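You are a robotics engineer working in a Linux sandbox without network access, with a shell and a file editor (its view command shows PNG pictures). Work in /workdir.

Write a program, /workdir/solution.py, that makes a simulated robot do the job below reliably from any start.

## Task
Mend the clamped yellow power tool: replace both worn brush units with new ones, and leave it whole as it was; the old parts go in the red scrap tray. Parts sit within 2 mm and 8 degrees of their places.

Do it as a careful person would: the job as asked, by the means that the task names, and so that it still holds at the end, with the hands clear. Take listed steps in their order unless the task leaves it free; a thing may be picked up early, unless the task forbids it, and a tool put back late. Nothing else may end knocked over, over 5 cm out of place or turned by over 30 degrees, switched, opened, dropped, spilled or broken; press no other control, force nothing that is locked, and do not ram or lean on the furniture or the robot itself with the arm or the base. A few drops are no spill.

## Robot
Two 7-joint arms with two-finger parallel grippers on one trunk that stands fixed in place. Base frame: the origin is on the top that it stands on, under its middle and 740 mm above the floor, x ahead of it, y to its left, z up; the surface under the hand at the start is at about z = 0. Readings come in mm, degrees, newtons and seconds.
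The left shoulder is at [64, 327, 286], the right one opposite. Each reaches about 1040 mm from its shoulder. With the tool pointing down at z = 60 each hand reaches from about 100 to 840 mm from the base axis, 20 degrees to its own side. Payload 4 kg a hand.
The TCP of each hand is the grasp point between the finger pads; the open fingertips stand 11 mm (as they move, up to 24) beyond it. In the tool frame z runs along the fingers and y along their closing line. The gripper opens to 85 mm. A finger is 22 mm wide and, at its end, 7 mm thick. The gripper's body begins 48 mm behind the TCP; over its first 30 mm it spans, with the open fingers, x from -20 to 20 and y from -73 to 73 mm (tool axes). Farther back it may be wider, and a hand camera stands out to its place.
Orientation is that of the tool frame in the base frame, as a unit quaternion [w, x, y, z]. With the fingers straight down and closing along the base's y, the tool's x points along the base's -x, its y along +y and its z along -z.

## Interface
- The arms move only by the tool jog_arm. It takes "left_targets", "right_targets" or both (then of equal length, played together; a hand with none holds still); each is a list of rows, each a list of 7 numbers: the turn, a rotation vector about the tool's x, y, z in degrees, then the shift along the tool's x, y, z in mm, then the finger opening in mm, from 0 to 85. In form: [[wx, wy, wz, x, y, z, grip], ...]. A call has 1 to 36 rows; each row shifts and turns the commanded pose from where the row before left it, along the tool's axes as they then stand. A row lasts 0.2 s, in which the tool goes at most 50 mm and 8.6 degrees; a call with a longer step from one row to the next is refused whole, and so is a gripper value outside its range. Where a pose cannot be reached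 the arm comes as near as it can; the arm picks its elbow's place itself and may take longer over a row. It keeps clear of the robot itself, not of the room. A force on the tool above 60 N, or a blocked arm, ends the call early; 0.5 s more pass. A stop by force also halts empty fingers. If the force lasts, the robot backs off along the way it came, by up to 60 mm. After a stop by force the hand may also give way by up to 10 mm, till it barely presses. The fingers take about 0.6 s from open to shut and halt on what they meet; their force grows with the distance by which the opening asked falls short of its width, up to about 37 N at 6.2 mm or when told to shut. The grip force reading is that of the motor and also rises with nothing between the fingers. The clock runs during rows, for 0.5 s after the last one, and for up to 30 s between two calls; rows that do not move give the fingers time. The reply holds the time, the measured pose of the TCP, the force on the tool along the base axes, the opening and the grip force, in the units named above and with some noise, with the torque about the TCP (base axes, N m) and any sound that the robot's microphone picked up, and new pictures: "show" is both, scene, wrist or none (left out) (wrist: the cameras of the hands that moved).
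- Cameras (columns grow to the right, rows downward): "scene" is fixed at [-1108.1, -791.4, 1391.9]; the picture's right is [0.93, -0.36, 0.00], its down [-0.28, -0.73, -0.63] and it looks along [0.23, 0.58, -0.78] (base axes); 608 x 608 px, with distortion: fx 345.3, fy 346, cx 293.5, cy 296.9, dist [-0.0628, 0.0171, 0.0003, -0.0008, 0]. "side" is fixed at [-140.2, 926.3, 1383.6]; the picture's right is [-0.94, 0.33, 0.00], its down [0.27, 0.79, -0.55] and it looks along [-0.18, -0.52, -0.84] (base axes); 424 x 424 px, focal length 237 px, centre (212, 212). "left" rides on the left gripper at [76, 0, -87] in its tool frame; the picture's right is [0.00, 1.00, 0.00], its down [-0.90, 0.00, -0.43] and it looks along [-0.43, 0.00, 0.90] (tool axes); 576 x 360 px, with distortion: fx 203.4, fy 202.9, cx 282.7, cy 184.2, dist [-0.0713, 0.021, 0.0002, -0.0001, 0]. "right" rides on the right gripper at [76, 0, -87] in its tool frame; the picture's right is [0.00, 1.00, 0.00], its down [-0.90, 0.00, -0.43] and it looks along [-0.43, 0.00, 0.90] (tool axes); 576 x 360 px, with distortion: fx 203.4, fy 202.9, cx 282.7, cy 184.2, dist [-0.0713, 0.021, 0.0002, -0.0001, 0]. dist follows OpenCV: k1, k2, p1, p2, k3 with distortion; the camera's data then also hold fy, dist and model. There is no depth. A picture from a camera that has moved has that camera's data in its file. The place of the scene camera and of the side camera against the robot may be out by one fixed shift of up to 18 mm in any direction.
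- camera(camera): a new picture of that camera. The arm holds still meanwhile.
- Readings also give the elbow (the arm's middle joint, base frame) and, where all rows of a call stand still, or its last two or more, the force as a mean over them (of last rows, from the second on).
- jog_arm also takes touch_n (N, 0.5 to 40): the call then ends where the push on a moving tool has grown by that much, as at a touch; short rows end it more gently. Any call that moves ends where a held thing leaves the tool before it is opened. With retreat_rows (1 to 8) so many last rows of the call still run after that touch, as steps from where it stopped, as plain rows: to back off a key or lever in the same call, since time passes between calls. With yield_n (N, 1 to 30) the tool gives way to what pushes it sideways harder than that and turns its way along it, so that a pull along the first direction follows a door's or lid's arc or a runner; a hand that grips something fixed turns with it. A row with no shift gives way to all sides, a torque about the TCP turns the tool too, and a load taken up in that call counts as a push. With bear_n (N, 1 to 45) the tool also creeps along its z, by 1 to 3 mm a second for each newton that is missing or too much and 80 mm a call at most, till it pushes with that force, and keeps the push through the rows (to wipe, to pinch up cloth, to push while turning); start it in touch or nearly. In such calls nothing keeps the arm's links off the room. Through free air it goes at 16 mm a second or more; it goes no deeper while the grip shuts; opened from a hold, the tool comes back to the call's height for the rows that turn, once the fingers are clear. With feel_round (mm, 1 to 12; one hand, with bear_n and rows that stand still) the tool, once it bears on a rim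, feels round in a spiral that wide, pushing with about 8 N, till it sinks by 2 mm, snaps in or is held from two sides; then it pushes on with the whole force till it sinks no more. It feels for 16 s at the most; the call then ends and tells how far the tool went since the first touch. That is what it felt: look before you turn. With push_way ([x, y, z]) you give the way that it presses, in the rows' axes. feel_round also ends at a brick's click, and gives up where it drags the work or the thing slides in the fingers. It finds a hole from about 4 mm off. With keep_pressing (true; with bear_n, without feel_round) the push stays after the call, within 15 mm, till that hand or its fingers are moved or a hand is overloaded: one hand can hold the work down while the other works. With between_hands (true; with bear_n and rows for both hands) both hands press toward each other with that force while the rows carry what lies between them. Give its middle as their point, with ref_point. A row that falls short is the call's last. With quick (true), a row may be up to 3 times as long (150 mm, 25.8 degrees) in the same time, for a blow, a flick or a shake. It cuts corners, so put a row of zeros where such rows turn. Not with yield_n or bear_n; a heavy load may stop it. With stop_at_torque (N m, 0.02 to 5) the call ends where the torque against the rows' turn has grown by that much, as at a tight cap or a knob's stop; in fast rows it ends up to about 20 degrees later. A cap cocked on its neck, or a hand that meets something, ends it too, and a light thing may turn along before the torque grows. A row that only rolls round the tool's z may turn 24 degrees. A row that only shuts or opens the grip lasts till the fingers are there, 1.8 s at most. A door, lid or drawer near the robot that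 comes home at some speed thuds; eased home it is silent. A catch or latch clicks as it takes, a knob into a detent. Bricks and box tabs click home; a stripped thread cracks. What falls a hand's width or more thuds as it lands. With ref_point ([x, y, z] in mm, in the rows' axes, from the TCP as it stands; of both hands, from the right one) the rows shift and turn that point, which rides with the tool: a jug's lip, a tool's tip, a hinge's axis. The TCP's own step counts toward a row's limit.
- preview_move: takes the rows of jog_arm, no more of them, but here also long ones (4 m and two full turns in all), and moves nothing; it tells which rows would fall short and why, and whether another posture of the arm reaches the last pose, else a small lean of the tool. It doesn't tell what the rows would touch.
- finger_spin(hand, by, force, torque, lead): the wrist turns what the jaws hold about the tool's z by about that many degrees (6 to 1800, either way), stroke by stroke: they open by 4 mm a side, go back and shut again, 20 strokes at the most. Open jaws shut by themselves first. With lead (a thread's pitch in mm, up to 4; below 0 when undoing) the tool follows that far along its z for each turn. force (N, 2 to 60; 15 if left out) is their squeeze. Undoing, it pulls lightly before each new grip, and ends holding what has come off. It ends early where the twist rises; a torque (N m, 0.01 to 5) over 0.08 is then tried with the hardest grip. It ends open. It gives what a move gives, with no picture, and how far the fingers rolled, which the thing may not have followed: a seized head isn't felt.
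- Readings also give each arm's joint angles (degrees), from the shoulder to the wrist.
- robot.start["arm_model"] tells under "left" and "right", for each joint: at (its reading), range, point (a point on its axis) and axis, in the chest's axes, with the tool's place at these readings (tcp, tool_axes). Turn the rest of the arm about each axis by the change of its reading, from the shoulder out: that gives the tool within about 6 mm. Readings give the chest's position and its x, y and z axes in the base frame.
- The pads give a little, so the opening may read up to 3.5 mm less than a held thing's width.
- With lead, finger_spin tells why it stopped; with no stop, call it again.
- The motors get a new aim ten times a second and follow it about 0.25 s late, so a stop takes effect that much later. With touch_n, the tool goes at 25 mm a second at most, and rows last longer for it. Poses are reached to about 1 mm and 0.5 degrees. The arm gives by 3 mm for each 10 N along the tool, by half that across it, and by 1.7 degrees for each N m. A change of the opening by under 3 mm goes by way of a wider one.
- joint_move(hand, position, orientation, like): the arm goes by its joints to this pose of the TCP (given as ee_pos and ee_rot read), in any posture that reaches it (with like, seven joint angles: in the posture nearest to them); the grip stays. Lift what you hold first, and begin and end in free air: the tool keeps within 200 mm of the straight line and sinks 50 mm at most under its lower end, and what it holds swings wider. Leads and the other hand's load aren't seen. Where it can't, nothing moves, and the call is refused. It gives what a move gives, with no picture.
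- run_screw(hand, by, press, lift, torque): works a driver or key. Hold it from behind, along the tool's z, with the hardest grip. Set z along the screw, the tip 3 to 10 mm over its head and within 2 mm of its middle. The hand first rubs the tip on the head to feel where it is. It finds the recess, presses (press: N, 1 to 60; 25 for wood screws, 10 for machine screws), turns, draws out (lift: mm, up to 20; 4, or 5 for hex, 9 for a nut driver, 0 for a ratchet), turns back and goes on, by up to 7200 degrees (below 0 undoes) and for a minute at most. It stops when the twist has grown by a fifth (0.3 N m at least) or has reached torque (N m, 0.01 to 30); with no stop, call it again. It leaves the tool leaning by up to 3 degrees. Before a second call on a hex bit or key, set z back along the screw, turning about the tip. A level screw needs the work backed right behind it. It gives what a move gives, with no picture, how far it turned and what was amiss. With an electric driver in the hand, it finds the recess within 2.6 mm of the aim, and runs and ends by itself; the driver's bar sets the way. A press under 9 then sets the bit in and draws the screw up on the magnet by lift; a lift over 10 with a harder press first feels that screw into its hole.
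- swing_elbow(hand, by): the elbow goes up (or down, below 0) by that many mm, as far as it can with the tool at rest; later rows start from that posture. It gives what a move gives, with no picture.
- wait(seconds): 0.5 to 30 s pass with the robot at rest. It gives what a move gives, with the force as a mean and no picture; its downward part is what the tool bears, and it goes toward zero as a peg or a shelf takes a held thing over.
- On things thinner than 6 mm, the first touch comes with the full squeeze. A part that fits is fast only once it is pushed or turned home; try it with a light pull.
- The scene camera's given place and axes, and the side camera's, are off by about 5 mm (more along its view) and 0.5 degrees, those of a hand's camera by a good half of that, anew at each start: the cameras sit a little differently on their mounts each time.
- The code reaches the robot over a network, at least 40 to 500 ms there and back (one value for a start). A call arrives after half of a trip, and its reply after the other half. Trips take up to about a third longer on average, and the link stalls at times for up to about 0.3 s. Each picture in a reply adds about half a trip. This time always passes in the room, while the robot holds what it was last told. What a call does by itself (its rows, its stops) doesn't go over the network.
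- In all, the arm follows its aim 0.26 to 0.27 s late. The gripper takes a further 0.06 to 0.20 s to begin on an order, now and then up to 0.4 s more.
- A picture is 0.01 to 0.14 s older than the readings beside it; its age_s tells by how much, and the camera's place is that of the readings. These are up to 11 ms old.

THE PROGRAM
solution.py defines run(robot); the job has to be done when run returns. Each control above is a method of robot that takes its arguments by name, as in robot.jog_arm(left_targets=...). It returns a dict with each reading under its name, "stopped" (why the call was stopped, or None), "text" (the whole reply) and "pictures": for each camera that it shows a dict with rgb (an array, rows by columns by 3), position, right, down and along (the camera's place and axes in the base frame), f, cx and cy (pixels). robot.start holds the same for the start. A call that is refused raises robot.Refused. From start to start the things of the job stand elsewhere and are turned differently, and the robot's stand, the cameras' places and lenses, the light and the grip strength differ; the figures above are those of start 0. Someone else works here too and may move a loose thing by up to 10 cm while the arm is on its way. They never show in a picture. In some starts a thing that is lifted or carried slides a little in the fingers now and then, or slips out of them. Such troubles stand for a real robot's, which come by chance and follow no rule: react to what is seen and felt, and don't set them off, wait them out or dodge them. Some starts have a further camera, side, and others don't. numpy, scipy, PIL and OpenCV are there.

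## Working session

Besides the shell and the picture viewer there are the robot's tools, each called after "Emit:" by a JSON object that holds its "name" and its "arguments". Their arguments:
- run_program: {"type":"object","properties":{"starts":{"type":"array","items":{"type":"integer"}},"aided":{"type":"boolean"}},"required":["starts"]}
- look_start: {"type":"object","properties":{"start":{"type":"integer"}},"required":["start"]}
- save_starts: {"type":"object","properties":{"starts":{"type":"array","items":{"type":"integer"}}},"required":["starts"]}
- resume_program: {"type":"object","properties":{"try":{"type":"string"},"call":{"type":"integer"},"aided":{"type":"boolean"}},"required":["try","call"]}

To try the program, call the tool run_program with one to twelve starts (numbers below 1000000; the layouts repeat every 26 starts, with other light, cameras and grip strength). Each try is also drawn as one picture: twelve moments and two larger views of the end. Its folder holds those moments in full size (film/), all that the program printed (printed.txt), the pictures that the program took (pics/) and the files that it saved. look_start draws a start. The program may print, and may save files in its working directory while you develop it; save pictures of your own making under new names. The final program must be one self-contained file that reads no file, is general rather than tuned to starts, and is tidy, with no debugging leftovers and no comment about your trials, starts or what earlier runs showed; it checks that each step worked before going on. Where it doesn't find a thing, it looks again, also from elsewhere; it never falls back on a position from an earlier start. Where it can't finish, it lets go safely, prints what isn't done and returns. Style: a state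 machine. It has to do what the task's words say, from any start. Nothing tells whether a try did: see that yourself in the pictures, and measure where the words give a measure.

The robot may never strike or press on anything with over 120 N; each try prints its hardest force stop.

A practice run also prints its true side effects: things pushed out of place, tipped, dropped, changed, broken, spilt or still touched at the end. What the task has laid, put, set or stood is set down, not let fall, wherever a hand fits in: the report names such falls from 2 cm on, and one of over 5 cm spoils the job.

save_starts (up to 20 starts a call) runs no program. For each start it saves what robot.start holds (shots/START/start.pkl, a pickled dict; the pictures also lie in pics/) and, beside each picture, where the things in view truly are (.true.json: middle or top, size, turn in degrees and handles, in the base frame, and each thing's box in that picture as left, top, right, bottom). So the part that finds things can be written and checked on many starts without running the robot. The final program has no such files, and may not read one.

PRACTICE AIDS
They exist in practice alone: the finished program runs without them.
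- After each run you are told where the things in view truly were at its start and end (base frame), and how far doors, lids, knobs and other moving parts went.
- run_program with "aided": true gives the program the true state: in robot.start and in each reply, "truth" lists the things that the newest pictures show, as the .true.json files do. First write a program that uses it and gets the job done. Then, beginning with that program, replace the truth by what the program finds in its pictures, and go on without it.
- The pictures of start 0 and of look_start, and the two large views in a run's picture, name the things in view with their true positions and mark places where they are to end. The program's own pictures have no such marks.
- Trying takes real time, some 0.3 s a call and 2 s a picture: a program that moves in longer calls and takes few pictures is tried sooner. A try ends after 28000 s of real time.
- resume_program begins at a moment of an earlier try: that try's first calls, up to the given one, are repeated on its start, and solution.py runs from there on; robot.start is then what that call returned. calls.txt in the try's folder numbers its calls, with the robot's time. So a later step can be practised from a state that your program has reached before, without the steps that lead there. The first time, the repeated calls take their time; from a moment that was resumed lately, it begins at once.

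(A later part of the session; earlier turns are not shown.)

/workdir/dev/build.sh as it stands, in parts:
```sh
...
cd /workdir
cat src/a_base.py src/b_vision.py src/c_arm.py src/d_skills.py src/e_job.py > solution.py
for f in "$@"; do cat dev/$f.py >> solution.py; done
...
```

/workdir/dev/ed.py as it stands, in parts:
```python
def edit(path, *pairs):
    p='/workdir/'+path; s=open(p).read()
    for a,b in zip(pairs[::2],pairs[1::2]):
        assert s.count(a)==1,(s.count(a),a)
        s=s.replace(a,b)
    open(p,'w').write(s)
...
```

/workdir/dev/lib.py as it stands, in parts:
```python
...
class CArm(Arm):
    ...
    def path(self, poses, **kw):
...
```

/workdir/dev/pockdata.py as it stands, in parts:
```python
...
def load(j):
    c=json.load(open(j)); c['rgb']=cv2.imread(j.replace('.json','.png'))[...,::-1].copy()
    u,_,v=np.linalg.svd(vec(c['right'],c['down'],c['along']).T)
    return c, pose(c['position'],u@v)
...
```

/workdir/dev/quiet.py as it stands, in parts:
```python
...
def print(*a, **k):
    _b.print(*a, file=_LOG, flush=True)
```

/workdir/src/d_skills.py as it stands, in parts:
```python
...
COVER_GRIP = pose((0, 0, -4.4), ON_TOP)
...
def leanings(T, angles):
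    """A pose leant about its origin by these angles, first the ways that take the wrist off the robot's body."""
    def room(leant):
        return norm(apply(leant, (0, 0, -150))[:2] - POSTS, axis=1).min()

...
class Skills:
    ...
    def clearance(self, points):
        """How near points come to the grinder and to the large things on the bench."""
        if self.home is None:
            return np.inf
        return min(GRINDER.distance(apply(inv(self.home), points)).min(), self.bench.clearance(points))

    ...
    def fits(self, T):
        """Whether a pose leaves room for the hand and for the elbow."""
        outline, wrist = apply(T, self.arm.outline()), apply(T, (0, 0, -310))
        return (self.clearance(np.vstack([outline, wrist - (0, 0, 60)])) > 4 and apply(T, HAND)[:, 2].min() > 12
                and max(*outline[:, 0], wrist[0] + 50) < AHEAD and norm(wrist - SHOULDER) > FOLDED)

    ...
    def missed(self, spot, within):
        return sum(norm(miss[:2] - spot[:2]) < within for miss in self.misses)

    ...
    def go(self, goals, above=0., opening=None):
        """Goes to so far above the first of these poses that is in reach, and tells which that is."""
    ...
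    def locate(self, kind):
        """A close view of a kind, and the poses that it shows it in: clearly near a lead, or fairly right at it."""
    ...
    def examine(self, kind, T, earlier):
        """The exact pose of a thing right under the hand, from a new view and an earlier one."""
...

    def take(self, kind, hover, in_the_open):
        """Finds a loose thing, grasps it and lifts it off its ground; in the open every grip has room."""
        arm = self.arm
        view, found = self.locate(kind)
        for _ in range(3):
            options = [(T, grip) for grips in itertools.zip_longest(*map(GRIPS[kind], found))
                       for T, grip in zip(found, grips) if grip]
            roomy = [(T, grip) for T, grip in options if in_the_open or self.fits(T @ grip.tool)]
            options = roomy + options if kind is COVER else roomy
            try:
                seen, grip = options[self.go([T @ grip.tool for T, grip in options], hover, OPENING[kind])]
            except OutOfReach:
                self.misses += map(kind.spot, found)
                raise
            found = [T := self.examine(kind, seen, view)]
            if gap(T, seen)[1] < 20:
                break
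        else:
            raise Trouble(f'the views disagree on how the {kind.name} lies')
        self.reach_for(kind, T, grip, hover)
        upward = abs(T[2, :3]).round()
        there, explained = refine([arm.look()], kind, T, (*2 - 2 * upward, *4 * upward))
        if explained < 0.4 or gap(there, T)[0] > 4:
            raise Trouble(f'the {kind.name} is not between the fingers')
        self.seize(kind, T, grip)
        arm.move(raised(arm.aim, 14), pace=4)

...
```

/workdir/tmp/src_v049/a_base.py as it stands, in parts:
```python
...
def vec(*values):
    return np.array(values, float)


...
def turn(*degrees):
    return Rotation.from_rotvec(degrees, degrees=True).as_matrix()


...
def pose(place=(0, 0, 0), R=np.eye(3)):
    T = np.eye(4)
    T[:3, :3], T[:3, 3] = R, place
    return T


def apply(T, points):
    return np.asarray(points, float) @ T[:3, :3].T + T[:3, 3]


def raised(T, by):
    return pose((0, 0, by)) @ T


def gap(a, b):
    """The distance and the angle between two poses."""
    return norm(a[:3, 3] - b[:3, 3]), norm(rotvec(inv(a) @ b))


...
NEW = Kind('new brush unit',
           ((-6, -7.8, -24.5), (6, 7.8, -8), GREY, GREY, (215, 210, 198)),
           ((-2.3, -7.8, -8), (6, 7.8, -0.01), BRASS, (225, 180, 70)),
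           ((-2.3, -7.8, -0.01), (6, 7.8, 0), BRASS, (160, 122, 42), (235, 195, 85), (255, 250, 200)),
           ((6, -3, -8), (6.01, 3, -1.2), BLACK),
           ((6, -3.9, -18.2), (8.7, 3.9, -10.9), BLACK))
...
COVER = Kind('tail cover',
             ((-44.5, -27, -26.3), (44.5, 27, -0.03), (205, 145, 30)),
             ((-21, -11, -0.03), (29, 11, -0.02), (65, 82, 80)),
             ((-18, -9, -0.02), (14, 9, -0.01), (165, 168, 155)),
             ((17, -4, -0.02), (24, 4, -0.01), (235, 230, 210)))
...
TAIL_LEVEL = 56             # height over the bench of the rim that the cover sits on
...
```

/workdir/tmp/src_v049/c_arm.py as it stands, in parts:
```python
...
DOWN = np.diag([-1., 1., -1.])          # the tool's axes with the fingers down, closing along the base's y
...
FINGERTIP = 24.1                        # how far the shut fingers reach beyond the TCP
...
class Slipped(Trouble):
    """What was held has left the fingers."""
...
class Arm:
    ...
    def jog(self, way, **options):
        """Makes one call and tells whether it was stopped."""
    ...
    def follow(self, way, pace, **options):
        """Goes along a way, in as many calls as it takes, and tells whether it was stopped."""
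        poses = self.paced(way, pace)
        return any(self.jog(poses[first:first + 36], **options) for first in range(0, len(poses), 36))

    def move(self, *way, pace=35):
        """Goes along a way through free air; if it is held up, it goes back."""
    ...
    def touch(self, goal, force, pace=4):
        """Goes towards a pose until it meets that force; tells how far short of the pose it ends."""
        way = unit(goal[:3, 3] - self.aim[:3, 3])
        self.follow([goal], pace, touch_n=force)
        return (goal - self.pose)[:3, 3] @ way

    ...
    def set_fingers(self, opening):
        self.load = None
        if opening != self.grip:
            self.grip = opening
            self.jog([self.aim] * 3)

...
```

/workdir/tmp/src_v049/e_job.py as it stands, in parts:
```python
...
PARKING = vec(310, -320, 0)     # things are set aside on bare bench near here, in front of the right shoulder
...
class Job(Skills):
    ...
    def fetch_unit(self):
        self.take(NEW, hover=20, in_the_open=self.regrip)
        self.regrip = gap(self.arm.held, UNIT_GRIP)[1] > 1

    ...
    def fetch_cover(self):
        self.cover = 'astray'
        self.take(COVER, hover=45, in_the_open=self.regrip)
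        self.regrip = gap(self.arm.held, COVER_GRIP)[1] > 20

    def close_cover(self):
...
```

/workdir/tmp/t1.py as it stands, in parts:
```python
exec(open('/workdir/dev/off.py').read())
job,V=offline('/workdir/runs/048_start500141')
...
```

```bash
cd /workdir; python3 - <<'E'
import sys; sys.path.insert(0,'/workdir/dev')
from ed import *
edit('src/d_skills.py',
'''    def take(self, kind, hover, in_the_open):
        """Finds a loose thing, grasps it and lifts it off its ground; in the open every grip has room."""
        arm = self.arm
        view, found = self.locate(kind)
''',
'''    def take(self, kind, view, found, hover, in_the_open):
        """Grasps one of the loose things found in a view and lifts it; in the open every grip has room."""
        arm = self.arm
''')
edit('src/e_job.py',
'''        self.take(NEW, hover=20, in_the_open=self.regrip)
''',
'''        self.take(NEW, *self.locate(NEW), hover=20, in_the_open=self.regrip)
''',
'''        self.take(COVER, hover=45, in_the_open=self.regrip)
        self.regrip = gap(self.arm.held, COVER_GRIP)[1] > 20
''',
'''        view, found = self.locate(COVER)
        spot = COVER.spot(found[0])
        if self.missed(spot, 15) and spot[2] < TAIL_LEVEL / 2:
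            self.draw_out(self.examine(COVER, found[0], view))
            self.misses = [miss for miss in self.misses if norm(miss - spot) > 30]
        else:
            self.take(COVER, view, found, hover=45, in_the_open=self.regrip)
            self.regrip = gap(self.arm.held, COVER_GRIP)[1] > 20

    def draw_out(self, T):
        """Draws a cover that could not be gripped, under the shut fingertips, to where it has more room."""
        def merit(shift):
            return min(self.clearance(apply(shift @ T, COVER.corners)), 40) - 0.1 * norm((shift @ T)[:3, 3] - PARKING)

        arm = self.arm
        arm.set_fingers(0)
        shift = max((pose(turn(0, 0, heading) @ (60, 0, 0)) for heading in range(0, 360, 30)), key=merit)
        tips = [pose((*T[:2, 3], 25), turn(0, 0, yaw) @ DOWN) for yaw in (0, -90, 90)]
        goals = [leant @ pose((0, 0, -FINGERTIP)) for lean in (0, 15, 30) for tip in tips
                 for leant in leanings(tip, [lean])]
        goals = [goal for goal in goals if self.fits(goal) and self.fits(shift @ goal)]
        arm.touch(raised(goals[self.go(goals, 30)], -28), 4, pace=3)
        arm.follow([shift @ arm.aim], 5, bear_n=5)
        arm.aim = arm.pose
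        arm.move(raised(arm.aim, 40), pace=12)
        self.places[COVER] = [COVER.spot(shift @ T)]
''')
E
cat > dev/mkput.py <<'E'
"""usage: mkput.py "{start: (x, y, z, yaw, roll)}" -> dev/put.py: the cover is let go at that pose instead of being parked"""
import sys, pickle
D = eval(sys.argv[1]); tab = []
for s, d in D.items():
    st = pickle.load(open(f'/workdir/shots/{s}/start.pkl', 'rb'))
    tab.append((list(map(float, st['left_ee_pos'])) + list(map(float, st['right_ee_pos'])), d))
open('/workdir/dev/put.py', 'w').write(f'''

_PUTS = {tab!r}
def _setup(job):
    st = job.arm.robot.start; key = vec(*st['left_ee_pos'], *st['right_ee_pos'])
    x, y, z, yaw, roll = min(_PUTS, key=lambda d: norm(key - d[0]))[1]; _p('put', x, y, z, yaw, roll)
    real = job.set_aside; count = [0]
    def set_aside():
        arm = job.arm; count[0] += 1
        if count[0] > 1:
            real()
            if job.cover == 'parked': raise SystemExit
            return
        goal = pose((x, y, z), turn(0, 0, yaw) @ turn(roll, 0, 0)) @ inv(arm.held)
        arm.move(pose((x, y, arm.aim[2, 3] + 10), goal[:3, :3])); arm.touch(goal, 3)
        held = arm.held; arm.set_fingers(66); arm.jog([arm.aim] * 3); arm.move(raised(arm.aim, 110 - min(arm.aim[2, 3], 100)), pace=10)
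        raise Slipped(COVER)
    job.set_aside = set_aside
    run0 = job.run
    def run():
        try: run0()
        except SystemExit: print('parked again')
    job.run = run
''')
E
python3 dev/mkput.py "{0:(212,-58,50,50,0),1:(218,-20,60,90,0),2:(85,-30,60,90,0),3:(150,-85,80,0,0),4:(110,-85,50,120,0),5:(205,-60,95,70,0)}"; dev/build.sh trace put
```

```text
1329 solution.py
```

Emit:
{"name": "run_program", "arguments": {"starts": [0,1,2,3,4,5], "aided": true}}

```text
start 0: the program ran to its end; ended at 194 s after 97 calls; force stops 0; side effects: none; picture: runs/051_start0/film.png
truly, at the start (base frame, mm): tail cover middle [151.0, 5.0, 68.0], turned -90.0 degrees; scrap tray top [31.0, -210.0, 4.0], turned -93.0 degrees; grinder leaflet middle [421.0, 223.0, 133.0], turned -103.0 degrees; loose mains plug middle [427.0, -160.0, 12.0], turned -90.0 degrees; black mains lead middle [377.0, -194.0, 8.0]
truly, at the end (base frame, mm): tail cover middle [318.0, -325.0, 12.0], turned -90.0 degrees; scrap tray top [31.0, -210.0, 4.0], turned -93.0 degrees; battery cell middle [224.0, -428.0, 14.0], turned 0.0 degrees; black mains lead middle [377.0, -194.0, 8.0]; battery cell middle [224.0, -467.0, 14.0], turned 0.0 degrees; loose mains plug middle [427.0, -160.0, 12.0], turned -90.0 degrees; battery cell middle [224.0, -506.0, 14.0], turned 180.0 degrees; battery cell middle [138.0, -428.0, 14.0], turned 180.0 degrees; cell rack middle [181.0, -505.0, 4.0], turned -90.0 degrees; battery cell middle [138.0, -467.0, 14.0], turned 180.0 degrees; battery cell middle [224.0, -545.0, 14.0], turned 0.0 degrees; battery cell middle [138.0, -506.0, 14.0], turned 0.0 degrees; battery cell middle [224.0, -584.0, 14.0], turned 0.0 degrees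; battery cell middle [138.0, -545.0, 14.0], turned 0.0 degrees; red scrap tray middle [31.0, -210.0, 11.0], turned -93.0 degrees; grinder leaflet middle [421.0, 223.0, 133.0], turned -103.0 degrees
set_aside: the tail cover has left the fingers
fetch_cover: the fingers met something on their way to the tail cover
parked again

start 1: the program ran to its end; ended at 387 s after 229 calls; force stops 0; side effects: none; picture: runs/051_start1/film.png
truly, at the start (base frame, mm): tail cover middle [151.0, 5.0, 68.0], turned -90.0 degrees; scrap tray top [31.0, -210.0, 4.0], turned -93.0 degrees; grinder leaflet middle [439.0, 181.0, 133.0], turned -102.0 degrees; loose mains plug middle [427.0, -160.0, 12.0], turned -90.0 degrees; black mains lead middle [377.0, -194.0, 8.0]; stator middle [208.0, 645.0, 33.0], turned -90.0 degrees
truly, at the end (base frame, mm): new brush unit middle [25.0, 166.0, 17.0], turned -78.0 degrees; new brush unit middle [16.0, 208.0, 17.0], turned -70.0 degrees; tail cover middle [210.0, -28.0, 20.0], turned -99.0 degrees; worn brush unit middle [168.0, 17.0, 59.0], turned -90.0 degrees; worn brush unit middle [134.0, 17.0, 59.0], turned 90.0 degrees; scrap tray top [31.0, -210.0, 4.0], turned -93.0 degrees; grinder leaflet middle [439.0, 181.0, 133.0], turned -102.0 degrees; black mains lead middle [377.0, -194.0, 8.0]; loose mains plug middle [427.0, -160.0, 12.0], turned -90.0 degrees; spares tray middle [22.0, 187.0, 4.0], turned -74.0 degrees; red scrap tray middle [31.0, -210.0, 11.0], turned -93.0 degrees; stator middle [208.0, 645.0, 33.0], turned -90.0 degrees
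set_aside: the tail cover has left the fingers
fetch_cover: the hand met something on its way down
fetch_cover: the hand met something on its way down
fetch_cover: no tail cover is to be seen
fetch_cover: no tail cover is to be seen
fetch_cover: no tail cover is to be seen
Not done: 2 worn unit(s) not in the scrap tray; 2 new unit(s) not seated; the cover is not shut

start 2: the program ran to its end; ended at 413 s after 202 calls; force stops 0; side effects: none; picture: runs/051_start2/film.png
truly, at the start (base frame, mm): tail cover middle [151.0, 5.0, 68.0], turned -90.0 degrees; scrap tray top [31.0, -210.0, 4.0], turned -93.0 degrees; grinder leaflet middle [343.0, 188.0, 133.0], turned -87.0 degrees; loose mains plug middle [427.0, -160.0, 12.0], turned -90.0 degrees; black mains lead middle [377.0, -194.0, 8.0]; stator middle [208.0, 645.0, 33.0], turned -90.0 degrees
truly, at the end (base frame, mm): tail cover middle [73.0, -33.0, 20.0], turned -105.0 degrees; worn brush unit middle [168.0, 17.0, 59.0], turned -90.0 degrees; worn brush unit middle [134.0, 17.0, 59.0], turned 90.0 degrees; scrap tray top [31.0, -210.0, 4.0], turned -93.0 degrees; grinder leaflet middle [343.0, 188.0, 133.0], turned -87.0 degrees; black mains lead middle [377.0, -194.0, 8.0]; loose mains plug middle [427.0, -160.0, 12.0], turned -90.0 degrees; stator middle [208.0, 645.0, 33.0], turned -90.0 degrees; spares tray middle [3.0, 206.0, 4.0], turned -80.0 degrees; red scrap tray middle [31.0, -210.0, 11.0], turned -93.0 degrees
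set_aside: the tail cover has left the fingers
fetch_cover: no tail cover is to be seen
fetch_cover: no tail cover is to be seen
fetch_cover: no tail cover is to be seen
Not done: 2 worn unit(s) not in the scrap tray; 2 new unit(s) not seated; the cover is not shut

start 3: the program ran to its end; ended at 299 s after 179 calls; force stops 0; side effects: none; picture: runs/051_start3/film.png
truly, at the start (base frame, mm): tail cover middle [151.0, 5.0, 68.0], turned -90.0 degrees; scrap tray top [31.0, -210.0, 4.0], turned -93.0 degrees; grinder leaflet middle [472.0, 106.0, 133.0], turned -97.0 degrees; loose mains plug middle [427.0, -160.0, 12.0], turned -90.0 degrees; black mains lead middle [377.0, -194.0, 8.0]
truly, at the end (base frame, mm): new brush unit middle [23.0, 156.0, 17.0], turned -89.0 degrees; new brush unit middle [22.0, 199.0, 17.0], turned -81.0 degrees; tail cover middle [125.0, -76.0, 45.0], turned 167.0 degrees; worn brush unit middle [168.0, 17.0, 59.0], turned -90.0 degrees; worn brush unit middle [134.0, 17.0, 59.0], turned 90.0 degrees; scrap tray top [31.0, -210.0, 4.0], turned -93.0 degrees; grinder leaflet middle [472.0, 106.0, 133.0], turned -97.0 degrees; black mains lead middle [377.0, -194.0, 8.0]; spares tray middle [23.0, 178.0, 4.0], turned -85.0 degrees; loose mains plug middle [427.0, -160.0, 12.0], turned -90.0 degrees; red scrap tray middle [31.0, -210.0, 11.0], turned -93.0 degrees
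set_aside: the tail cover has left the fingers
fetch_cover: no tail cover is to be seen
fetch_cover: no tail cover is to be seen
fetch_cover: no tail cover is to be seen
Not done: 2 worn unit(s) not in the scrap tray; 2 new unit(s) not seated; the cover is not shut

start 4: the program ran to its end; ended at 224 s after 125 calls; force stops 0; side effects: none; picture: runs/051_start4/film.png
truly, at the start (base frame, mm): tail cover middle [151.0, 5.0, 68.0], turned -90.0 degrees; scrap tray top [31.0, -210.0, 4.0], turned -93.0 degrees; grinder leaflet middle [425.0, 165.0, 133.0], turned -102.0 degrees; loose mains plug middle [427.0, -160.0, 12.0], turned -90.0 degrees; black mains lead middle [377.0, -194.0, 8.0]
truly, at the end (base frame, mm): tail cover middle [318.0, -326.0, 12.0], turned -90.0 degrees; scrap tray top [31.0, -210.0, 4.0], turned -93.0 degrees; black mains lead middle [377.0, -194.0, 8.0]; battery cell middle [224.0, -428.0, 14.0], turned 0.0 degrees; battery cell middle [224.0, -467.0, 14.0], turned 0.0 degrees; battery cell middle [138.0, -428.0, 14.0], turned 180.0 degrees; battery cell middle [224.0, -506.0, 14.0], turned 180.0 degrees; battery cell middle [138.0, -467.0, 14.0], turned 180.0 degrees; cell rack middle [181.0, -505.0, 4.0], turned -90.0 degrees; battery cell middle [224.0, -545.0, 14.0], turned 0.0 degrees; battery cell middle [138.0, -506.0, 14.0], turned 0.0 degrees; red scrap tray middle [31.0, -210.0, 11.0], turned -93.0 degrees; battery cell middle [224.0, -584.0, 14.0], turned 0.0 degrees; battery cell middle [138.0, -545.0, 14.0], turned 0.0 degrees; grinder leaflet middle [425.0, 165.0, 133.0], turned -102.0 degrees; battery cell middle [138.0, -584.0, 14.0], turned 180.0 degrees
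set_aside: the tail cover has left the fingers
fetch_cover: the fingers met something on their way to the tail cover
fetch_cover: the fingers met something on their way to the tail cover
parked again

start 5: the program ran to its end; ended at 233 s after 121 calls; force stops 0; side effects: none; picture: runs/051_start5/film.png
truly, at the start (base frame, mm): tail cover middle [151.0, 5.0, 68.0], turned -90.0 degrees; scrap tray top [31.0, -210.0, 4.0], turned -93.0 degrees; grinder leaflet middle [398.0, 238.0, 133.0], turned -96.0 degrees; loose mains plug middle [427.0, -160.0, 12.0], turned -90.0 degrees; black mains lead middle [377.0, -194.0, 8.0]; stator middle [208.0, 645.0, 33.0], turned -90.0 degrees
truly, at the end (base frame, mm): tail cover middle [317.0, -325.0, 12.0], turned -90.0 degrees; scrap tray top [31.0, -210.0, 4.0], turned -93.0 degrees; battery cell middle [224.0, -428.0, 14.0], turned 0.0 degrees; black mains lead middle [375.0, -196.0, 8.0]; battery cell middle [224.0, -467.0, 14.0], turned 0.0 degrees; battery cell middle [224.0, -506.0, 14.0], turned 180.0 degrees; battery cell middle [138.0, -428.0, 14.0], turned 180.0 degrees; cell rack middle [181.0, -505.0, 4.0], turned -90.0 degrees; battery cell middle [138.0, -467.0, 14.0], turned 180.0 degrees; battery cell middle [224.0, -545.0, 14.0], turned 0.0 degrees; battery cell middle [138.0, -506.0, 14.0], turned 0.0 degrees; battery cell middle [224.0, -584.0, 14.0], turned 0.0 degrees; battery cell middle [138.0, -545.0, 14.0], turned 0.0 degrees; red scrap tray middle [31.0, -210.0, 11.0], turned -93.0 degrees; battery cell middle [138.0, -584.0, 14.0], turned 180.0 degrees; middle cradle middle [16.0, -485.0, 10.0], turned -87.0 degrees
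set_aside: the tail cover has left the fingers
fetch_cover: the hand met something on its way down
fetch_cover: the fingers met something on their way to the tail cover
parked again
```

```bash
cd /workdir; for s in 1 2 3; do echo "--- $s"; awk '/== set_aside/{f=1} f' runs/051_start$s/log.txt | cut -c1-230 | head -48; done
```

```text
--- 1
== set_aside cover=astray ['worn', 'worn'] scrapped=0 real 114 new [[14,208],[24,167]] scra[[28,-212]]
   #44 t79 n7  [218.5 -18.6 121.5] yaw 90.2 z[ 0.01 -0.01 -1.  ] f [-0.1, 0.8, -0.3] open 57.9 28.2  
   #45 t83 n18 {'touch_n': 3} [218.8 -20.2  70. ] yaw 90.2 z[ 0.01 -0.01 -1.  ] f [-0.7, 0.1, 0.6] open 57.9 28.1 stopped in row 16 (right hand): the forc 
   #46 t84 n3  [219.2 -20.1  70. ] yaw 90.1 z[ 0.01 -0.01 -1.  ] f [2.9, -0.2, -0.4] open 66.1 0.0  
   #47 t86 n3  [219.2 -20.1  70. ] yaw 90.1 z[ 0.01 -0.01 -1.  ] f [2.0, -0.2, -0.5] open 66.1 0.0  
   #48 t88 n7  [218.9 -19.4 110.8] yaw 90.1 z[ 0.01 -0.01 -1.  ] f [0.5, -0.1, 0.9] open 66.1 0.0  
== fetch_cover cover=astray ['worn', 'worn'] scrapped=0 real 127 tail[[219,-19]] new [[14,208],[24,167]] scra[[28,-212]]
   #50 t89 n4  [219.8 -20.1 128.9] yaw 90.1 z[ 0.01 -0.01 -1.  ] f [0.7, -0.9, 0.4] open 66.1 0.0  
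   #51 t93 n16  [254.  -18.9 127.6] yaw 180.0 z[ 0.01  0.   -1.  ] f [0.3, -0.4, 0.0] open 66.1 0.1  
   #52 t95 n8 {'touch_n': 8} [252.3 -18.9  94.9] yaw 180.0 z[ 0.01  0.   -1.  ] f [-0.3, 0.3, 0.1] open 66.1 0.1  
   look 10 | tail [215.0, -26.0, 20.0] y-98.0 t17 | worn [168.0, 17.0, 59.0] y-90.0 t0 | worn [134.0, 17.0, 59.0] y90.0 t0 | red  [31.0, -210.0, 11.0] y-93.0 t0
      match tail cover 0.61 [218.8 -25.3  26.3] yaw 90.0 z[0. 0. 1.]
   #55 t97 n5  [253.6 -18.4 128.2] yaw 180.0 z[ 0.01  0.01 -1.  ] f [-0.8, -0.5, 0.2] open 66.1 0.1  
   #56 t98 n3  [253.7 -18.3 128.2] yaw -180.0 z[ 0. -0. -1.] f [0.1, 0.6, 0.8] open 72.2 0.0  
   #57 t102 n16  [218.4 -26.7 128.7] yaw 90.4 z[-0.  0. -1.] f [0.4, -0.5, 0.4] open 72.2 0.1  
   #58 t106 n14 {'touch_n': 8} [219.6 -25.4  71.3] yaw 89.9 z[-0.01 -0.   -1.  ] f [-0.4, 1.1, 3.9] open 72.2 0.3 stopped in row 14 (right hand): the forc 
   #59 t108 n8  [216.8 -25.  127.5] yaw 89.9 z[-0. -0. -1.] f [-0.5, 0.2, 0.2] open 72.2 0.1  
== retreat cover=astray ['worn', 'worn'] scrapped=0 real 150 tail[[219,-25]] new [[14,208],[24,167]] scra[[28,-212]]
   #61 t112 n16  [252.6 -18.7 128.1] yaw 180.0 z[ 0.01  0.   -1.  ] f [0.6, -1.0, -0.6] open 72.2 0.0  
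   #62 t114 n8 {'touch_n': 8} [252.1 -19.   94.6] yaw 180.0 z[ 0.01  0.   -1.  ] f [0.7, -0.2, -0.4] open 72.2 0.1  
== fetch_cover cover=astray ['worn', 'worn'] scrapped=0 real 156 tail[[219,-25]] new [[14,208],[24,167]] scra[[28,-212]]
   #64 t116 n3  [253.5 -25.7  95.6] yaw 180.0 z[ 0.01  0.   -1.  ] f [0.3, -0.1, -0.5] open 72.2 0.0  
   look 11 | tail [215.0, -26.0, 20.0] y-98.0 t17 | worn [168.0, 17.0, 59.0] y-90.0 t0 | worn [134.0, 17.0, 59.0] y90.0 t0 | red  [31.0, -210.0, 11.0] y-93.0 t0
      match tail cover 0.61 [218.8 -25.3  26.3] yaw 90.0 z[0. 0. 1.]
      match tail cover 0.61 [218.8 -25.3  26.3] yaw 90.0 z[0. 0. 1.]
   look 12 | tail [215.0, -26.0, 20.0] y-98.0 t17 | worn [168.0, 17.0, 59.0] y-90.0 t0 | worn [134.0, 17.0, 59.0] y90.0 t0 | red  [31.0, -210.0, 11.0] y-93.0 t0
      match tail cover 0.61 [218.8 -25.3  26.3] yaw 90.0 z[0. 0. 1.]
      fit 2v [220.8 -25.7  27.5] yaw 81.9 z[0. 0. 1.] q 0.86 moved [-0.3 -2.   1.2]
   #67 t118 n3  [253.5 -25.5  95.6] yaw 180.0 z[ 0.01  0.   -1.  ] f [-0.6, 0.7, 0.0] open 0.1 22.6  
   #69 t120 n5  [220.8 -26.4  95.1] yaw 180.0 z[ 0.01  0.   -1.  ] f [-0.3, 0.6, 0.0] open 0.1 22.4  
   #70 t121 n5 {'touch_n': 8} [220.8 -26.6  78.7] yaw 179.9 z[-0.01 -0.   -1.  ] f [0.1, 0.2, -0.2] open 0.1 22.9  
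   #71 t124 n20 {'touch_n': 4} [221.  -26.9  58.1] yaw 180.0 z[-0.01 -0.   -1.  ] f [0.2, -0.6, 0.3] open 0.1 22.7 stopped in row 9 (right hand): the force 
   #72 t127 n14 {'bear_n': 5} [273.2 -56.9  40.6] yaw 179.9 z[-0.01 -0.   -1.  ] f [-0.3, -0.6, -0.3] open 0.1 22.5  
   #73 t129 n6  [273.2 -55.8  79.8] yaw 179.9 z[-0. -0. -1.] f [-0.3, -0.7, -0.7] open 0.1 22.1  
== fetch_cover cover=astray ['worn', 'worn'] scrapped=0 real 175 tail[[273,-56]] new [[14,208],[24,167]] scra[[28,-212]]
   #75 t131 n4  [272.6 -55.7  95.7] yaw 180.0 z[-0. -0. -1.] f [0.4, 0.6, -0.2] open 0.1 22.8  
   #76 t132 n6  [307.2 -55.5  95.3] yaw 179.9 z[ 0.01  0.   -1.  ] f [0.5, 0.4, -0.4] open 0.1 22.2  
   look 13 | tail [210.0, -28.0, 20.0] y-99.0 t17 | red  [31.0, -210.0, 11.0] y-93.0 t0
      match tail cover 
      match tail cover 
   #79 t135 n8  [307.5 -55.8 221.8] yaw 180.0 z[ 0.01  0.   -1.  ] f [0.1, -0.4, -0.1] open 0.1 22.6  
   look 14 | tail [210.0, -28.0, 20.0] y-99.0 t17 | worn [168.0, 17.0, 59.0] y-90.0 t0 | red  [31.0, -210.0, 11.0] y-93.0 t0
      scan tail cover 0.65 [212. -28.]
      suggested tail cover [212. -28.]
   #82 t138 n7  [245.8 -28.1 220.3] yaw 180.0 z[ 0. -0. -1.] f [0.8, 0.2, 0.1] open 0.1 22.7  
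   #83 t144 n27 {'touch_n': 8} [246.6 -27.4  95.1] yaw 180.0 z[ 0. -0. -1.] f [0.8, 0.7, -0.3] open 0.1 22.8  
   look 15 | tail [210.0, -28.0, 20.0] y-99.0 t17 | worn [168.0, 17.0, 59.0] y-90.0 t0 | worn [134.0, 17.0, 59.0] y90.0 t0 | red  [31.0, -210.0, 11.0] y-93.0 t0
      match tail cover 
--- 2
== set_aside cover=astray ['worn', 'worn'] scrapped=0 real 119 new [[-3,227],[3,184]] scra[[28,-211]]
   #44 t90 n7  [ 84.9 -29.4 122.8] yaw 90.5 z[ 0.03 -0.01 -1.  ] f [-0.8, -0.3, -0.3] open 58.1 28.2  
   #45 t94 n18 {'touch_n': 3} [ 83.6 -30.7  69.6] yaw 90.5 z[ 0.03 -0.01 -1.  ] f [-2.3, 0.3, 0.5] open 58.1 27.6 stopped in row 15 (right hand): the forc 
   #46 t95 n3  [ 84.9 -31.2  68.6] yaw 90.6 z[ 0.03 -0.01 -1.  ] f [-2.6, 1.5, 0.0] open 66.4 0.0  
   #47 t97 n3  [ 84.9 -31.2  68.6] yaw 90.6 z[ 0.03 -0.01 -1.  ] f [-2.5, 1.0, -0.3] open 66.4 0.0  
   #48 t99 n7  [ 84.5 -31.6 109.6] yaw 90.5 z[ 0.03 -0.01 -1.  ] f [0.0, 0.7, 0.2] open 65.8 0.1  
== fetch_cover cover=astray ['worn', 'worn'] scrapped=0 real 133 tail[[84,-31]] new [[-3,227],[3,184]] scra[[28,-211]]
   #50 t101 n4  [ 85.  -31.  123.9] yaw 90.5 z[ 0.03 -0.01 -1.  ] f [0.3, 0.0, -0.3] open 65.8 0.1  
   #51 t103 n6  [ 85.3 -66.9 124.2] yaw 89.6 z[-0.  0. -1.] f [0.7, -0.4, 1.1] open 65.8 0.1  
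   #52 t105 n8 {'touch_n': 8} [ 84.6 -67.   95. ] yaw 90.2 z[-0. -0. -1.] f [0.0, 0.4, 0.3] open 65.8 0.1  
   look 10 | tail [73.0, -33.0, 20.0] y-105.0 t17 | worn [168.0, 17.0, 59.0] y-90.0 t0 | worn [134.0, 17.0, 59.0] y90.0 t0 | red  [31.0, -210.0, 11.0] y-93.0 t0
      match tail cover 
      match tail cover 
   #55 t109 n8  [ 85.6 -65.9 219.6] yaw 90.2 z[-0. -0. -1.] f [-0.8, -0.8, 0.7] open 65.8 0.1  
   #56 t113 n16  [120.5 -31.2 219.4] yaw 179.5 z[-0.   -0.01 -1.  ] f [0.6, 0.0, -0.3] open 65.8 0.1  
   look 11 | new  [4.0, 184.0, 17.0] y-84.0 t0 | new  [-1.0, 228.0, 17.0] y-76.0 t0 | tail [73.0, -33.0, 20.0] y-105.0 t17 | worn [168.0, 17.0, 59.0] y-90.0 t0 | worn [134.0, 17.0, 59.0] y90.0 t0 | red  [31.0, -210.0, 11.0] y-93.0
      scan tail cover 0.52 [171. 181.]
      suggested tail cover
   #59 t117 n8  [120.3 -31.9 330.5] yaw 179.7 z[-0.  0. -1.] f [-0.3, 0.0, 0.3] open 65.8 0.0  
   #60 t119 n3  [120.3 -31.9 330.3] yaw 179.5 z[-0.  0. -1.] f [0.1, 0.0, -0.1] open 84.7 0.0  
   #61 t121 n8  [231.1  19.4 329.5] yaw -179.9 z[-0. -0. -1.] f [0.7, -0.1, -1.4] open 84.7 0.1  
   look 12 | tail [73.0, -33.0, 20.0] y-105.0 t17 | worn [168.0, 17.0, 59.0] y-90.0 t0 | worn [134.0, 17.0, 59.0] y90.0 t0 | red  [31.0, -210.0, 11.0] y-93.0 t0
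   #64 t124 n7  [230.3 -60.1 330.1] yaw -179.9 z[-0. -0. -1.] f [-0.4, 0.2, 0.2] open 84.7 0.1  
   look 13 | new  [4.0, 184.0, 17.0] y-84.0 t0 | tail [73.0, -33.0, 20.0] y-105.0 t17 | worn [168.0, 17.0, 59.0] y-90.0 t0 | worn [134.0, 17.0, 59.0] y90.0 t0 | red  [31.0, -210.0, 11.0] y-93.0 t0
      scan tail cover 0.56 [ 70. -37.]
      changes tail cover [ 75. -39.] [151.   1.]
      scan tail cover 0.59 [ 70. -34.]
      changes tail cover [ 74. -35.] [151.  20.]
      suggested tail cover [ 71. -31.]
   #67 t131 n16  [ 70.7 -66.9 329.7] yaw 90.1 z[ 0. -0. -1.] f [-0.2, -0.2, -0.7] open 84.7 0.1  
   #68 t139 n36 {'touch_n': 8} [ 71.6 -66.5 152.9] yaw 90.1 z[ 0. -0. -1.] f [-0.5, 1.3, 0.6] open 84.7 0.0  
   #69 t142 n13 {'touch_n': 8} [ 71.3 -66.1  95.5] yaw 90.1 z[ 0. -0. -1.] f [0.3, -0.8, 0.1] open 84.7 0.1  
   look 14 | tail [73.0, -33.0, 20.0] y-105.0 t17 | worn [168.0, 17.0, 59.0] y-90.0 t0 | worn [134.0, 17.0, 59.0] y90.0 t0 | red  [31.0, -210.0, 11.0] y-93.0 t0
      match tail cover 
      match tail cover 
   #72 t145 n8  [ 71.5 -66.6 216.5] yaw 90.1 z[ 0. -0. -1.] f [-0.6, 0.1, 0.2] open 84.7 0.0  
   #73 t149 n16  [115.1 -10.8 214.7] yaw 1.4 z[-0.25  0.18 -0.95] f [0.2, 0.3, -0.8] open 84.7 0.0  
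   look 15 | new  [4.0, 184.0, 17.0] y-84.0 t0 | new  [-1.0, 228.0, 17.0] y-76.0 t0 | tail [73.0, -33.0, 20.0] y-105.0 t17 | worn [168.0, 17.0, 59.0] y-90.0 t0 | worn [134.0, 17.0, 59.0] y90.0 t0 | red  [31.0, -210.0, 11.0] y-93.0
   #76 t152 n7  [115.1  74.5 214.9] yaw -0.2 z[-0.26  0.01 -0.97] f [-0.3, 0.4, 0.0] open 84.7 0.1  
   look 16 | new  [4.0, 184.0, 17.0] y-84.0 t0 | new  [-1.0, 228.0, 17.0] y-76.0 t0 | tail [73.0, -33.0, 20.0] y-105.0 t17 | worn [168.0, 17.0, 59.0] y-90.0 t0 | worn [134.0, 17.0, 59.0] y90.0 t0 | red  [31.0, -210.0, 11.0] y-93.0
      scan tail cover 0.62 [ 68. -31.]
      changes tail cover [103.  -7.]
      scan tail cover 0.61 [ 66. -35.]
      changes tail cover [103. -29.]
      suggested tail cover [ 68. -31.]
   #79 t159 n16  [ 67.7 -64.9 215.1] yaw 89.8 z[-0. -0. -1.] f [0.5, -0.7, 0.3] open 84.7 0.0  
   #80 t165 n26 {'touch_n': 8} [ 68.5 -65.6  95.6] yaw 89.8 z[-0. -0. -1.] f [-0.3, 0.3, 0.2] open 84.7 0.0  
   look 17 | tail [73.0, -33.0, 20.0] y-105.0 t17 | worn [168.0, 17.0, 59.0] y-90.0 t0 | worn [134.0, 17.0, 59.0] y90.0 t0 | red  [31.0, -210.0, 11.0] y-93.0 t0
--- 3
== set_aside cover=astray ['worn', 'worn'] scrapped=0 real 122 new [[21,201],[21,156]] scra[[32,-211]]
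   #44 t81 n16  [150.4 -85.2 122.5] yaw 0.5 z[-0.01 -0.01 -1.  ] f [-0.8, -0.1, -0.1] open 58.1 29.8  
   #45 t84 n13 {'touch_n': 3} [149.5 -86.   76.1] yaw 0.5 z[-0.01 -0.01 -1.  ] f [0.7, -0.2, 0.2] open 58.1 29.9  
   #46 t86 n3  [149.5 -85.8  76.2] yaw 0.5 z[-0.01 -0.01 -1.  ] f [0.0, 0.1, -1.0] open 66.2 0.1  
   #47 t87 n3  [149.5 -85.9  76.2] yaw 0.5 z[-0.01 -0.01 -1.  ] f [0.4, -0.7, -0.8] open 66.2 0.0  
   #48 t89 n6  [149.8 -85.9 109.1] yaw 0.5 z[-0.01 -0.01 -1.  ] f [1.0, -0.3, -0.3] open 66.2 0.0  
== fetch_cover cover=astray ['worn', 'worn'] scrapped=0 real 142 tail[[151,-86]] new [[21,201],[21,156]] scra[[32,-211]]
   #50 t90 n5  [149.7 -85.3 128.6] yaw 0.5 z[-0.01 -0.01 -1.  ] f [-0.3, 0.0, 0.0] open 66.2 0.1  
   #51 t96 n27  [ 209.4 -110.   128.7] yaw -177.8 z[-0.26  0.26 -0.93] f [-0.3, -0.8, 0.3] open 66.2 0.0  
   #52 t100 n12 {'touch_n': 8} [ 209.9 -108.7   80.8] yaw -177.8 z[-0.26  0.26 -0.93] f [-0.9, 0.2, -0.1] open 66.2 0.0  
   look 10 | new  [23.0, 156.0, 17.0] y-89.0 t0 | new  [22.0, 199.0, 17.0] y-81.0 t0 | tail [125.0, -76.0, 45.0] y167.0 t65 | worn [168.0, 17.0, 59.0] y-90.0 t0 | worn [134.0, 17.0, 59.0] y90.0 t0 | red  [31.0, -210.0, 11.0] y-93.
      match tail cover 
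      match tail cover 
   #55 t102 n9  [ 210.2 -108.8  219.7] yaw -177.8 z[-0.26  0.26 -0.93] f [-0.8, -0.9, -1.8] open 66.2 0.2  
   #56 t104 n7  [185.3 -85.3 219.4] yaw 180.0 z[ 0.  0. -1.] f [-0.4, 0.1, 0.4] open 66.2 0.0  
   look 11 | new  [23.0, 156.0, 17.0] y-89.0 t0 | new  [22.0, 199.0, 17.0] y-81.0 t0 | tail [125.0, -76.0, 45.0] y167.0 t65 | worn [168.0, 17.0, 59.0] y-90.0 t0 | worn [134.0, 17.0, 59.0] y90.0 t0 | red  [31.0, -210.0, 11.0] y-93.
      scan tail cover 0.55 [159. 201.]
      suggested tail cover
   #59 t107 n8  [183.9 -85.8 329.7] yaw 180.0 z[ 0.01  0.   -1.  ] f [0.5, -0.4, 0.0] open 66.2 0.1  
   #60 t109 n3  [183.9 -85.8 329.6] yaw 180.0 z[ 0.01  0.   -1.  ] f [-0.2, 0.2, 0.2] open 84.8 0.0  
   #61 t111 n8  [229.5  19.5 329.6] yaw 179.9 z[ 0. -0. -1.] f [-0.5, -0.7, 0.4] open 84.8 0.0  
   look 12 | new  [23.0, 156.0, 17.0] y-89.0 t0 | new  [22.0, 199.0, 17.0] y-81.0 t0 | tail [125.0, -76.0, 45.0] y167.0 t65 | worn [168.0, 17.0, 59.0] y-90.0 t0 | worn [134.0, 17.0, 59.0] y90.0 t0 | red  [31.0, -210.0, 11.0] y-93.
   #64 t113 n7  [230.4 -60.7 329.5] yaw 179.8 z[ 0. -0. -1.] f [0.0, -0.4, 0.5] open 84.8 0.1  
   look 13 | new  [23.0, 156.0, 17.0] y-89.0 t0 | new  [22.0, 199.0, 17.0] y-81.0 t0 | tail [125.0, -76.0, 45.0] y167.0 t65 | worn [168.0, 17.0, 59.0] y-90.0 t0 | worn [134.0, 17.0, 59.0] y90.0 t0 | red  [31.0, -210.0, 11.0] y-93.
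      scan tail cover 
      changes tail cover [140. -31.]
      scan tail cover 
      changes tail cover [125. -77.] [149.  20.]
      suggested tail cover [119. -63.]
   #67 t119 n16  [118.1 -98.1 330.1] yaw 90.2 z[ 0.  0. -1.] f [-0.3, -0.5, -0.5] open 84.8 0.0  
   #68 t127 n36 {'touch_n': 8} [118.  -96.4 154.3] yaw 90.2 z[ 0. -0. -1.] f [-0.4, 0.4, -0.1] open 84.8 0.0  
   #69 t130 n13 {'touch_n': 8} [117.1 -97.7  96.1] yaw 90.2 z[ 0. -0. -1.] f [0.6, -0.2, 0.7] open 84.8 0.0  
   look 14 | tail [125.0, -76.0, 45.0] y167.0 t65 | worn [168.0, 17.0, 59.0] y-90.0 t0 | worn [134.0, 17.0, 59.0] y90.0 t0 | red  [31.0, -210.0, 11.0] y-93.0 t0
      match tail cover 
      match tail cover 
   #72 t133 n8  [117.9 -97.9 215.1] yaw 90.2 z[ 0.  0. -1.] f [-0.3, 0.0, 0.2] open 84.8 0.0  
   #73 t137 n16  [114.9 -10.8 216. ] yaw 1.4 z[-0.25  0.17 -0.95] f [0.1, -0.5, -0.4] open 84.8 0.2  
   look 15 | new  [23.0, 156.0, 17.0] y-89.0 t0 | new  [22.0, 199.0, 17.0] y-81.0 t0 | tail [125.0, -76.0, 45.0] y167.0 t65 | worn [168.0, 17.0, 59.0] y-90.0 t0 | worn [134.0, 17.0, 59.0] y90.0 t0 | red  [31.0, -210.0, 11.0] y-93.
   #76 t139 n7  [114.8  75.  214.8] yaw -0.2 z[-0.26  0.   -0.97] f [0.8, 0.9, -0.5] open 84.8 0.2  
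   look 16 | new  [23.0, 156.0, 17.0] y-89.0 t0 | new  [22.0, 199.0, 17.0] y-81.0 t0 | tail [125.0, -76.0, 45.0] y167.0 t65 | worn [168.0, 17.0, 59.0] y-90.0 t0 | worn [134.0, 17.0, 59.0] y90.0 t0 | red  [31.0, -210.0, 11.0] y-93.
      scan tail cover 
      changes tail cover [127. -23.]
      scan tail cover 
      changes tail cover [125. -53.]
      suggested tail cover
      previews refused 2 right hand would fall short: row 17, 18, 19 (row 17: joint 6, 7 at its end (1 is at the shoulder); short by 5.0 mm and 3.0 degrees; another posture of the arm r
   #81 t143 n8  [116.1  74.4 331.5] yaw -0.1 z[-0.26  0.   -0.97] f [0.0, 0.7, 0.9] open 84.8 0.0  
   #82 t149 n27  [420.4  20.3 328.7] yaw 179.9 z[-0.01 -0.   -1.  ] f [0.1, -0.1, -0.1] open 84.8 0.0  
```

```bash
cd /workdir; for d in runs/0[34]*; do if [ -f $d/printed.txt ] && ! grep -q "_DROPS\|_PUTS" $d/solution.py 2>/dev/null; then n=$(grep -c "left the fingers" $d/printed.txt); if [ $n -gt 0 ]; then echo $d $(grep "left the fingers" $d/printed.txt | sed 's/has left the fingers//' | tr '\n' ';'); fi; fi; done; for s in 0 4 5; do echo "--- $s"; grep -B3 -A6 bear_n runs/051_start$s/log.txt | cut -c1-200; done
```

```text
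runs/035_start52846 pull_unit: the worn brush unit ;
runs/041_start84567 set_aside: the tail cover ;seat_unit: the new brush unit ;
runs/044_start247780 close_cover: the tail cover ;
runs/046_start410041 fetch_unit: the new brush unit ;
runs/048_start500033 pull_unit: the worn brush unit ;seat_unit: the new brush unit ;
runs/048_start500060 pull_unit: the worn brush unit ;
runs/048_start500141 set_aside: the tail cover ;set_aside: the tail cover ;
--- 0
   #70 t140 n6  [238.4 -51.6  95. ] yaw 179.7 z[ 0.  0. -1.] f [0.6, 0.1, 0.5] open 0.0 29.2  
   #71 t142 n5 {'touch_n': 8} [238.3 -52.3  78.5] yaw -179.8 z[ 0.  0. -1.] f [-0.2, 0.5, -0.7] open 0.0 29.5  
   #72 t146 n20 {'touch_n': 4} [237.9 -51.8  48.2] yaw -179.9 z[ 0. -0. -1.] f [0.1, 0.6, 1.0] open 0.0 26.6 stopped in row 12 (right hand): the forc 
   #73 t149 n14 {'bear_n': 5} [ 268.1 -103.2   47.9] yaw -179.9 z[-0.  0. -1.] f [-1.2, 2.1, 5.5] open 0.0 27.0  
   #74 t151 n6  [ 267.5 -103.8   85.6] yaw -179.9 z[ 0.  0. -1.] f [-0.2, -0.5, -0.3] open 0.0 29.6  
== fetch_cover cover=astray ['worn', 'worn'] scrapped=0 real 225 tail[[268,-104]] new [[23,169],[31,126]] scra[[32,-214]]
   #76 t153 n3  [ 267.2 -104.4   93.7] yaw -179.8 z[ 0.  0. -1.] f [-0.3, -0.4, 0.1] open 0.0 29.5  
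   #77 t155 n6  [ 303.  -104.3   92.3] yaw -179.9 z[ 0.  0. -1.] f [-0.2, 0.0, 0.0] open 0.0 29.5  
   look 14 | tail [266.0, -100.0, 12.0] y-128.0 t0 | red  [31.0, -210.0, 11.0] y-93.0 t0
      match tail cover 0.83 [ 264.2 -100.    25.8] yaw 45.0 z[0. 0. 1.]
--- 4
   #70 t125 n6  [108.5 -87.   88.1] yaw 89.6 z[-0.26  0.   -0.97] f [0.1, 0.4, -0.1] open 0.0 25.7  
   #71 t126 n4 {'touch_n': 8} [109.1 -87.2  78. ] yaw 89.6 z[-0.26  0.   -0.97] f [0.8, 0.3, 0.9] open 0.0 25.5  
   #72 t129 n20 {'touch_n': 4} [108.7 -87.9  57.6] yaw 89.6 z[-0.26  0.   -0.97] f [0.0, -0.5, 1.5] open 0.0 25.7 stopped in row 9 (right hand): the force 
   #73 t132 n14 {'bear_n': 5} [ 136.3 -139.    47.8] yaw 90.2 z[-0.26  0.   -0.97] f [-1.6, 0.8, 6.7] open 0.0 25.8  
   #74 t134 n6  [ 136.3 -139.2   85.5] yaw 90.1 z[-0.26  0.   -0.97] f [-0.1, 0.0, 0.4] open 0.0 26.0  
== fetch_cover cover=astray ['worn', 'worn'] scrapped=0 real 215 tail[[132,-139]] new [[3,148],[11,105]] scra[[30,-213]]
   #76 t136 n5  [ 136.3 -139.4  107.8] yaw 90.1 z[-0.26  0.   -0.97] f [0.5, 0.1, -0.5] open 0.0 25.7  
   #77 t140 n16  [ 200.2 -139.3  108.9] yaw 179.8 z[-0.37 -0.   -0.93] f [-0.4, 0.0, 0.6] open 0.0 25.8  
   #78 t142 n8 {'touch_n': 8} [ 200.3 -139.4   78.4] yaw 179.8 z[-0.37 -0.   -0.93] f [-0.2, 0.0, 0.2] open 0.0 25.7  
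   look 14 | new  [13.0, 105.0, 17.0] y-79.0 t0 | tail [121.0, -117.0, 12.0] y-58.0 t0 | worn [168.0, 17.0, 59.0] y-90.0 t0 | worn [134.0, 17.0, 59.0] y90.0 t0 | red  [31.0, -210.0, 11.0] y-93.0 t0
--
   #97 t169 n16  [ 124.9 -111.2  110.4] yaw 91.0 z[-0.19 -0.18 -0.97] f [0.2, -0.1, -0.2] open 0.0 22.2  
   #98 t171 n8 {'touch_n': 8} [ 124.9 -112.3   78.8] yaw 91.0 z[-0.19 -0.18 -0.97] f [-0.5, -0.3, 0.0] open 0.0 22.3  
   #99 t174 n20 {'touch_n': 4} [ 125.3 -111.8   49.4] yaw 91.0 z[-0.19 -0.18 -0.97] f [0.2, -0.3, 1.6] open 0.0 21.7 stopped in row 12 (right hand): the forc 
   #100 t178 n14 {'bear_n': 5} [ 155.1 -162.6   49.3] yaw 91.0 z[-0.18 -0.18 -0.97] f [-0.7, 1.8, 4.9] open 0.0 22.6  
   #101 t180 n6  [ 155.7 -162.9   88.5] yaw 91.0 z[-0.18 -0.18 -0.97] f [-1.1, 0.0, 0.5] open 0.0 22.7  
== fetch_cover cover=astray ['worn', 'worn'] scrapped=0 real 266 tail[[150,-168]] new [[3,148],[11,105]] scra[[30,-213]]
   #103 t182 n5  [ 155.5 -163.2  109.2] yaw 91.0 z[-0.18 -0.18 -0.97] f [0.6, 0.2, -0.5] open 0.0 22.5  
   #104 t185 n16  [ 209.4 -143.8  108.6] yaw 177.8 z[-0.27 -0.27 -0.93] f [1.0, 1.1, -0.4] open 0.0 23.1  
   #105 t188 n8 {'touch_n': 8} [ 209.9 -144.3   77. ] yaw 177.8 z[-0.27 -0.27 -0.93] f [-0.4, -0.2, -0.2] open 0.0 22.3  
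   look 18 | tail [150.0, -167.0, 12.0] y-59.0 t0 | red  [31.0, -210.0, 11.0] y-93.0 t0
--- 5
   #69 t135 n5  [221.9 -54.3  95.6] yaw -179.9 z[-0. -0. -1.] f [0.0, -0.3, -0.2] open 0.0 19.0  
   #70 t137 n5 {'touch_n': 8} [222.2 -53.9  79.3] yaw 180.0 z[-0.  0. -1.] f [-0.1, 0.7, 1.4] open 0.0 19.3  
   #71 t139 n20 {'touch_n': 4} [222.1 -53.8  57.9] yaw 180.0 z[-0.  0. -1.] f [-0.5, 0.5, 1.3] open 0.0 19.4 stopped in row 9 (right hand): the force 
   #72 t143 n14 {'bear_n': 5} [ 251.2 -106.6   47.7] yaw 180.0 z[-0.  0. -1.] f [0.2, -0.5, 0.9] open 0.0 19.2  
   #73 t145 n6  [ 251.3 -106.1   87.9] yaw 180.0 z[-0.  0. -1.] f [0.1, -0.4, 0.1] open 0.0 19.4  
== fetch_cover cover=astray ['worn', 'worn'] scrapped=0 real 214 tail[[252,-106]] new [[2,220],[6,178]] scra[[30,-208]]
   #75 t147 n4  [ 251.9 -106.2   96.7] yaw 180.0 z[-0.  0. -1.] f [0.3, -0.4, -0.5] open 0.0 19.5  
   #76 t149 n6  [ 286.7 -106.6   96.6] yaw 180.0 z[-0.  0. -1.] f [0.3, 0.0, -0.2] open 0.0 19.0  
   look 13 | tail [231.0, -76.0, 12.0] y-126.0 t0 | worn [168.0, 17.0, 59.0] y-90.0 t0 | red  [31.0, -210.0, 11.0] y-93.0 t0
      match tail cover 0.78 [228.4 -73.8  28.2] yaw 45.0 z[0. 0. 1.]
--
   #94 t181 n5  [230.5 -75.2  96.6] yaw -179.8 z[ 0. -0. -1.] f [0.5, -0.5, 0.8] open 0.0 18.4  
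   #95 t182 n5 {'touch_n': 8} [230.5 -75.2  79.5] yaw -179.9 z[-0.01 -0.   -1.  ] f [0.7, -0.6, 0.0] open 0.0 19.0  
   #96 t186 n20 {'touch_n': 4} [230.3 -74.1  48.2] yaw -179.9 z[-0.01 -0.   -1.  ] f [0.2, -0.1, 1.2] open 0.0 14.3 stopped in row 12 (right hand): the forc 
   #97 t189 n14 {'bear_n': 5} [ 260.6 -126.5   48.2] yaw -179.9 z[-0.01  0.   -1.  ] f [-0.7, 1.1, 4.2] open 0.0 14.1  
   #98 t191 n6  [ 260.  -127.2   86.9] yaw -179.9 z[-0.01 -0.   -1.  ] f [0.2, 0.5, -0.5] open 0.0 19.0  
== fetch_cover cover=astray ['worn', 'worn'] scrapped=0 real 267 tail[[261,-127]] new [[2,220],[6,178]] scra[[30,-208]]
   #100 t193 n3  [ 259.8 -127.2   94.3] yaw -179.9 z[-0.01 -0.   -1.  ] f [-0.3, -0.2, -0.1] open 0.0 18.7  
   #101 t195 n6  [ 295.2 -127.8   94.4] yaw -179.9 z[ 0.01 -0.   -1.  ] f [0.3, 0.4, 0.2] open 0.0 18.8  
   look 17 | tail [260.0, -123.0, 12.0] y-131.0 t0 | worn [168.0, 17.0, 59.0] y-90.0 t0 | red  [31.0, -210.0, 11.0] y-93.0 t0
      match tail cover 0.85 [ 260.7 -120.3   27. ] yaw 45.0 z[0. 0. 1.]
```

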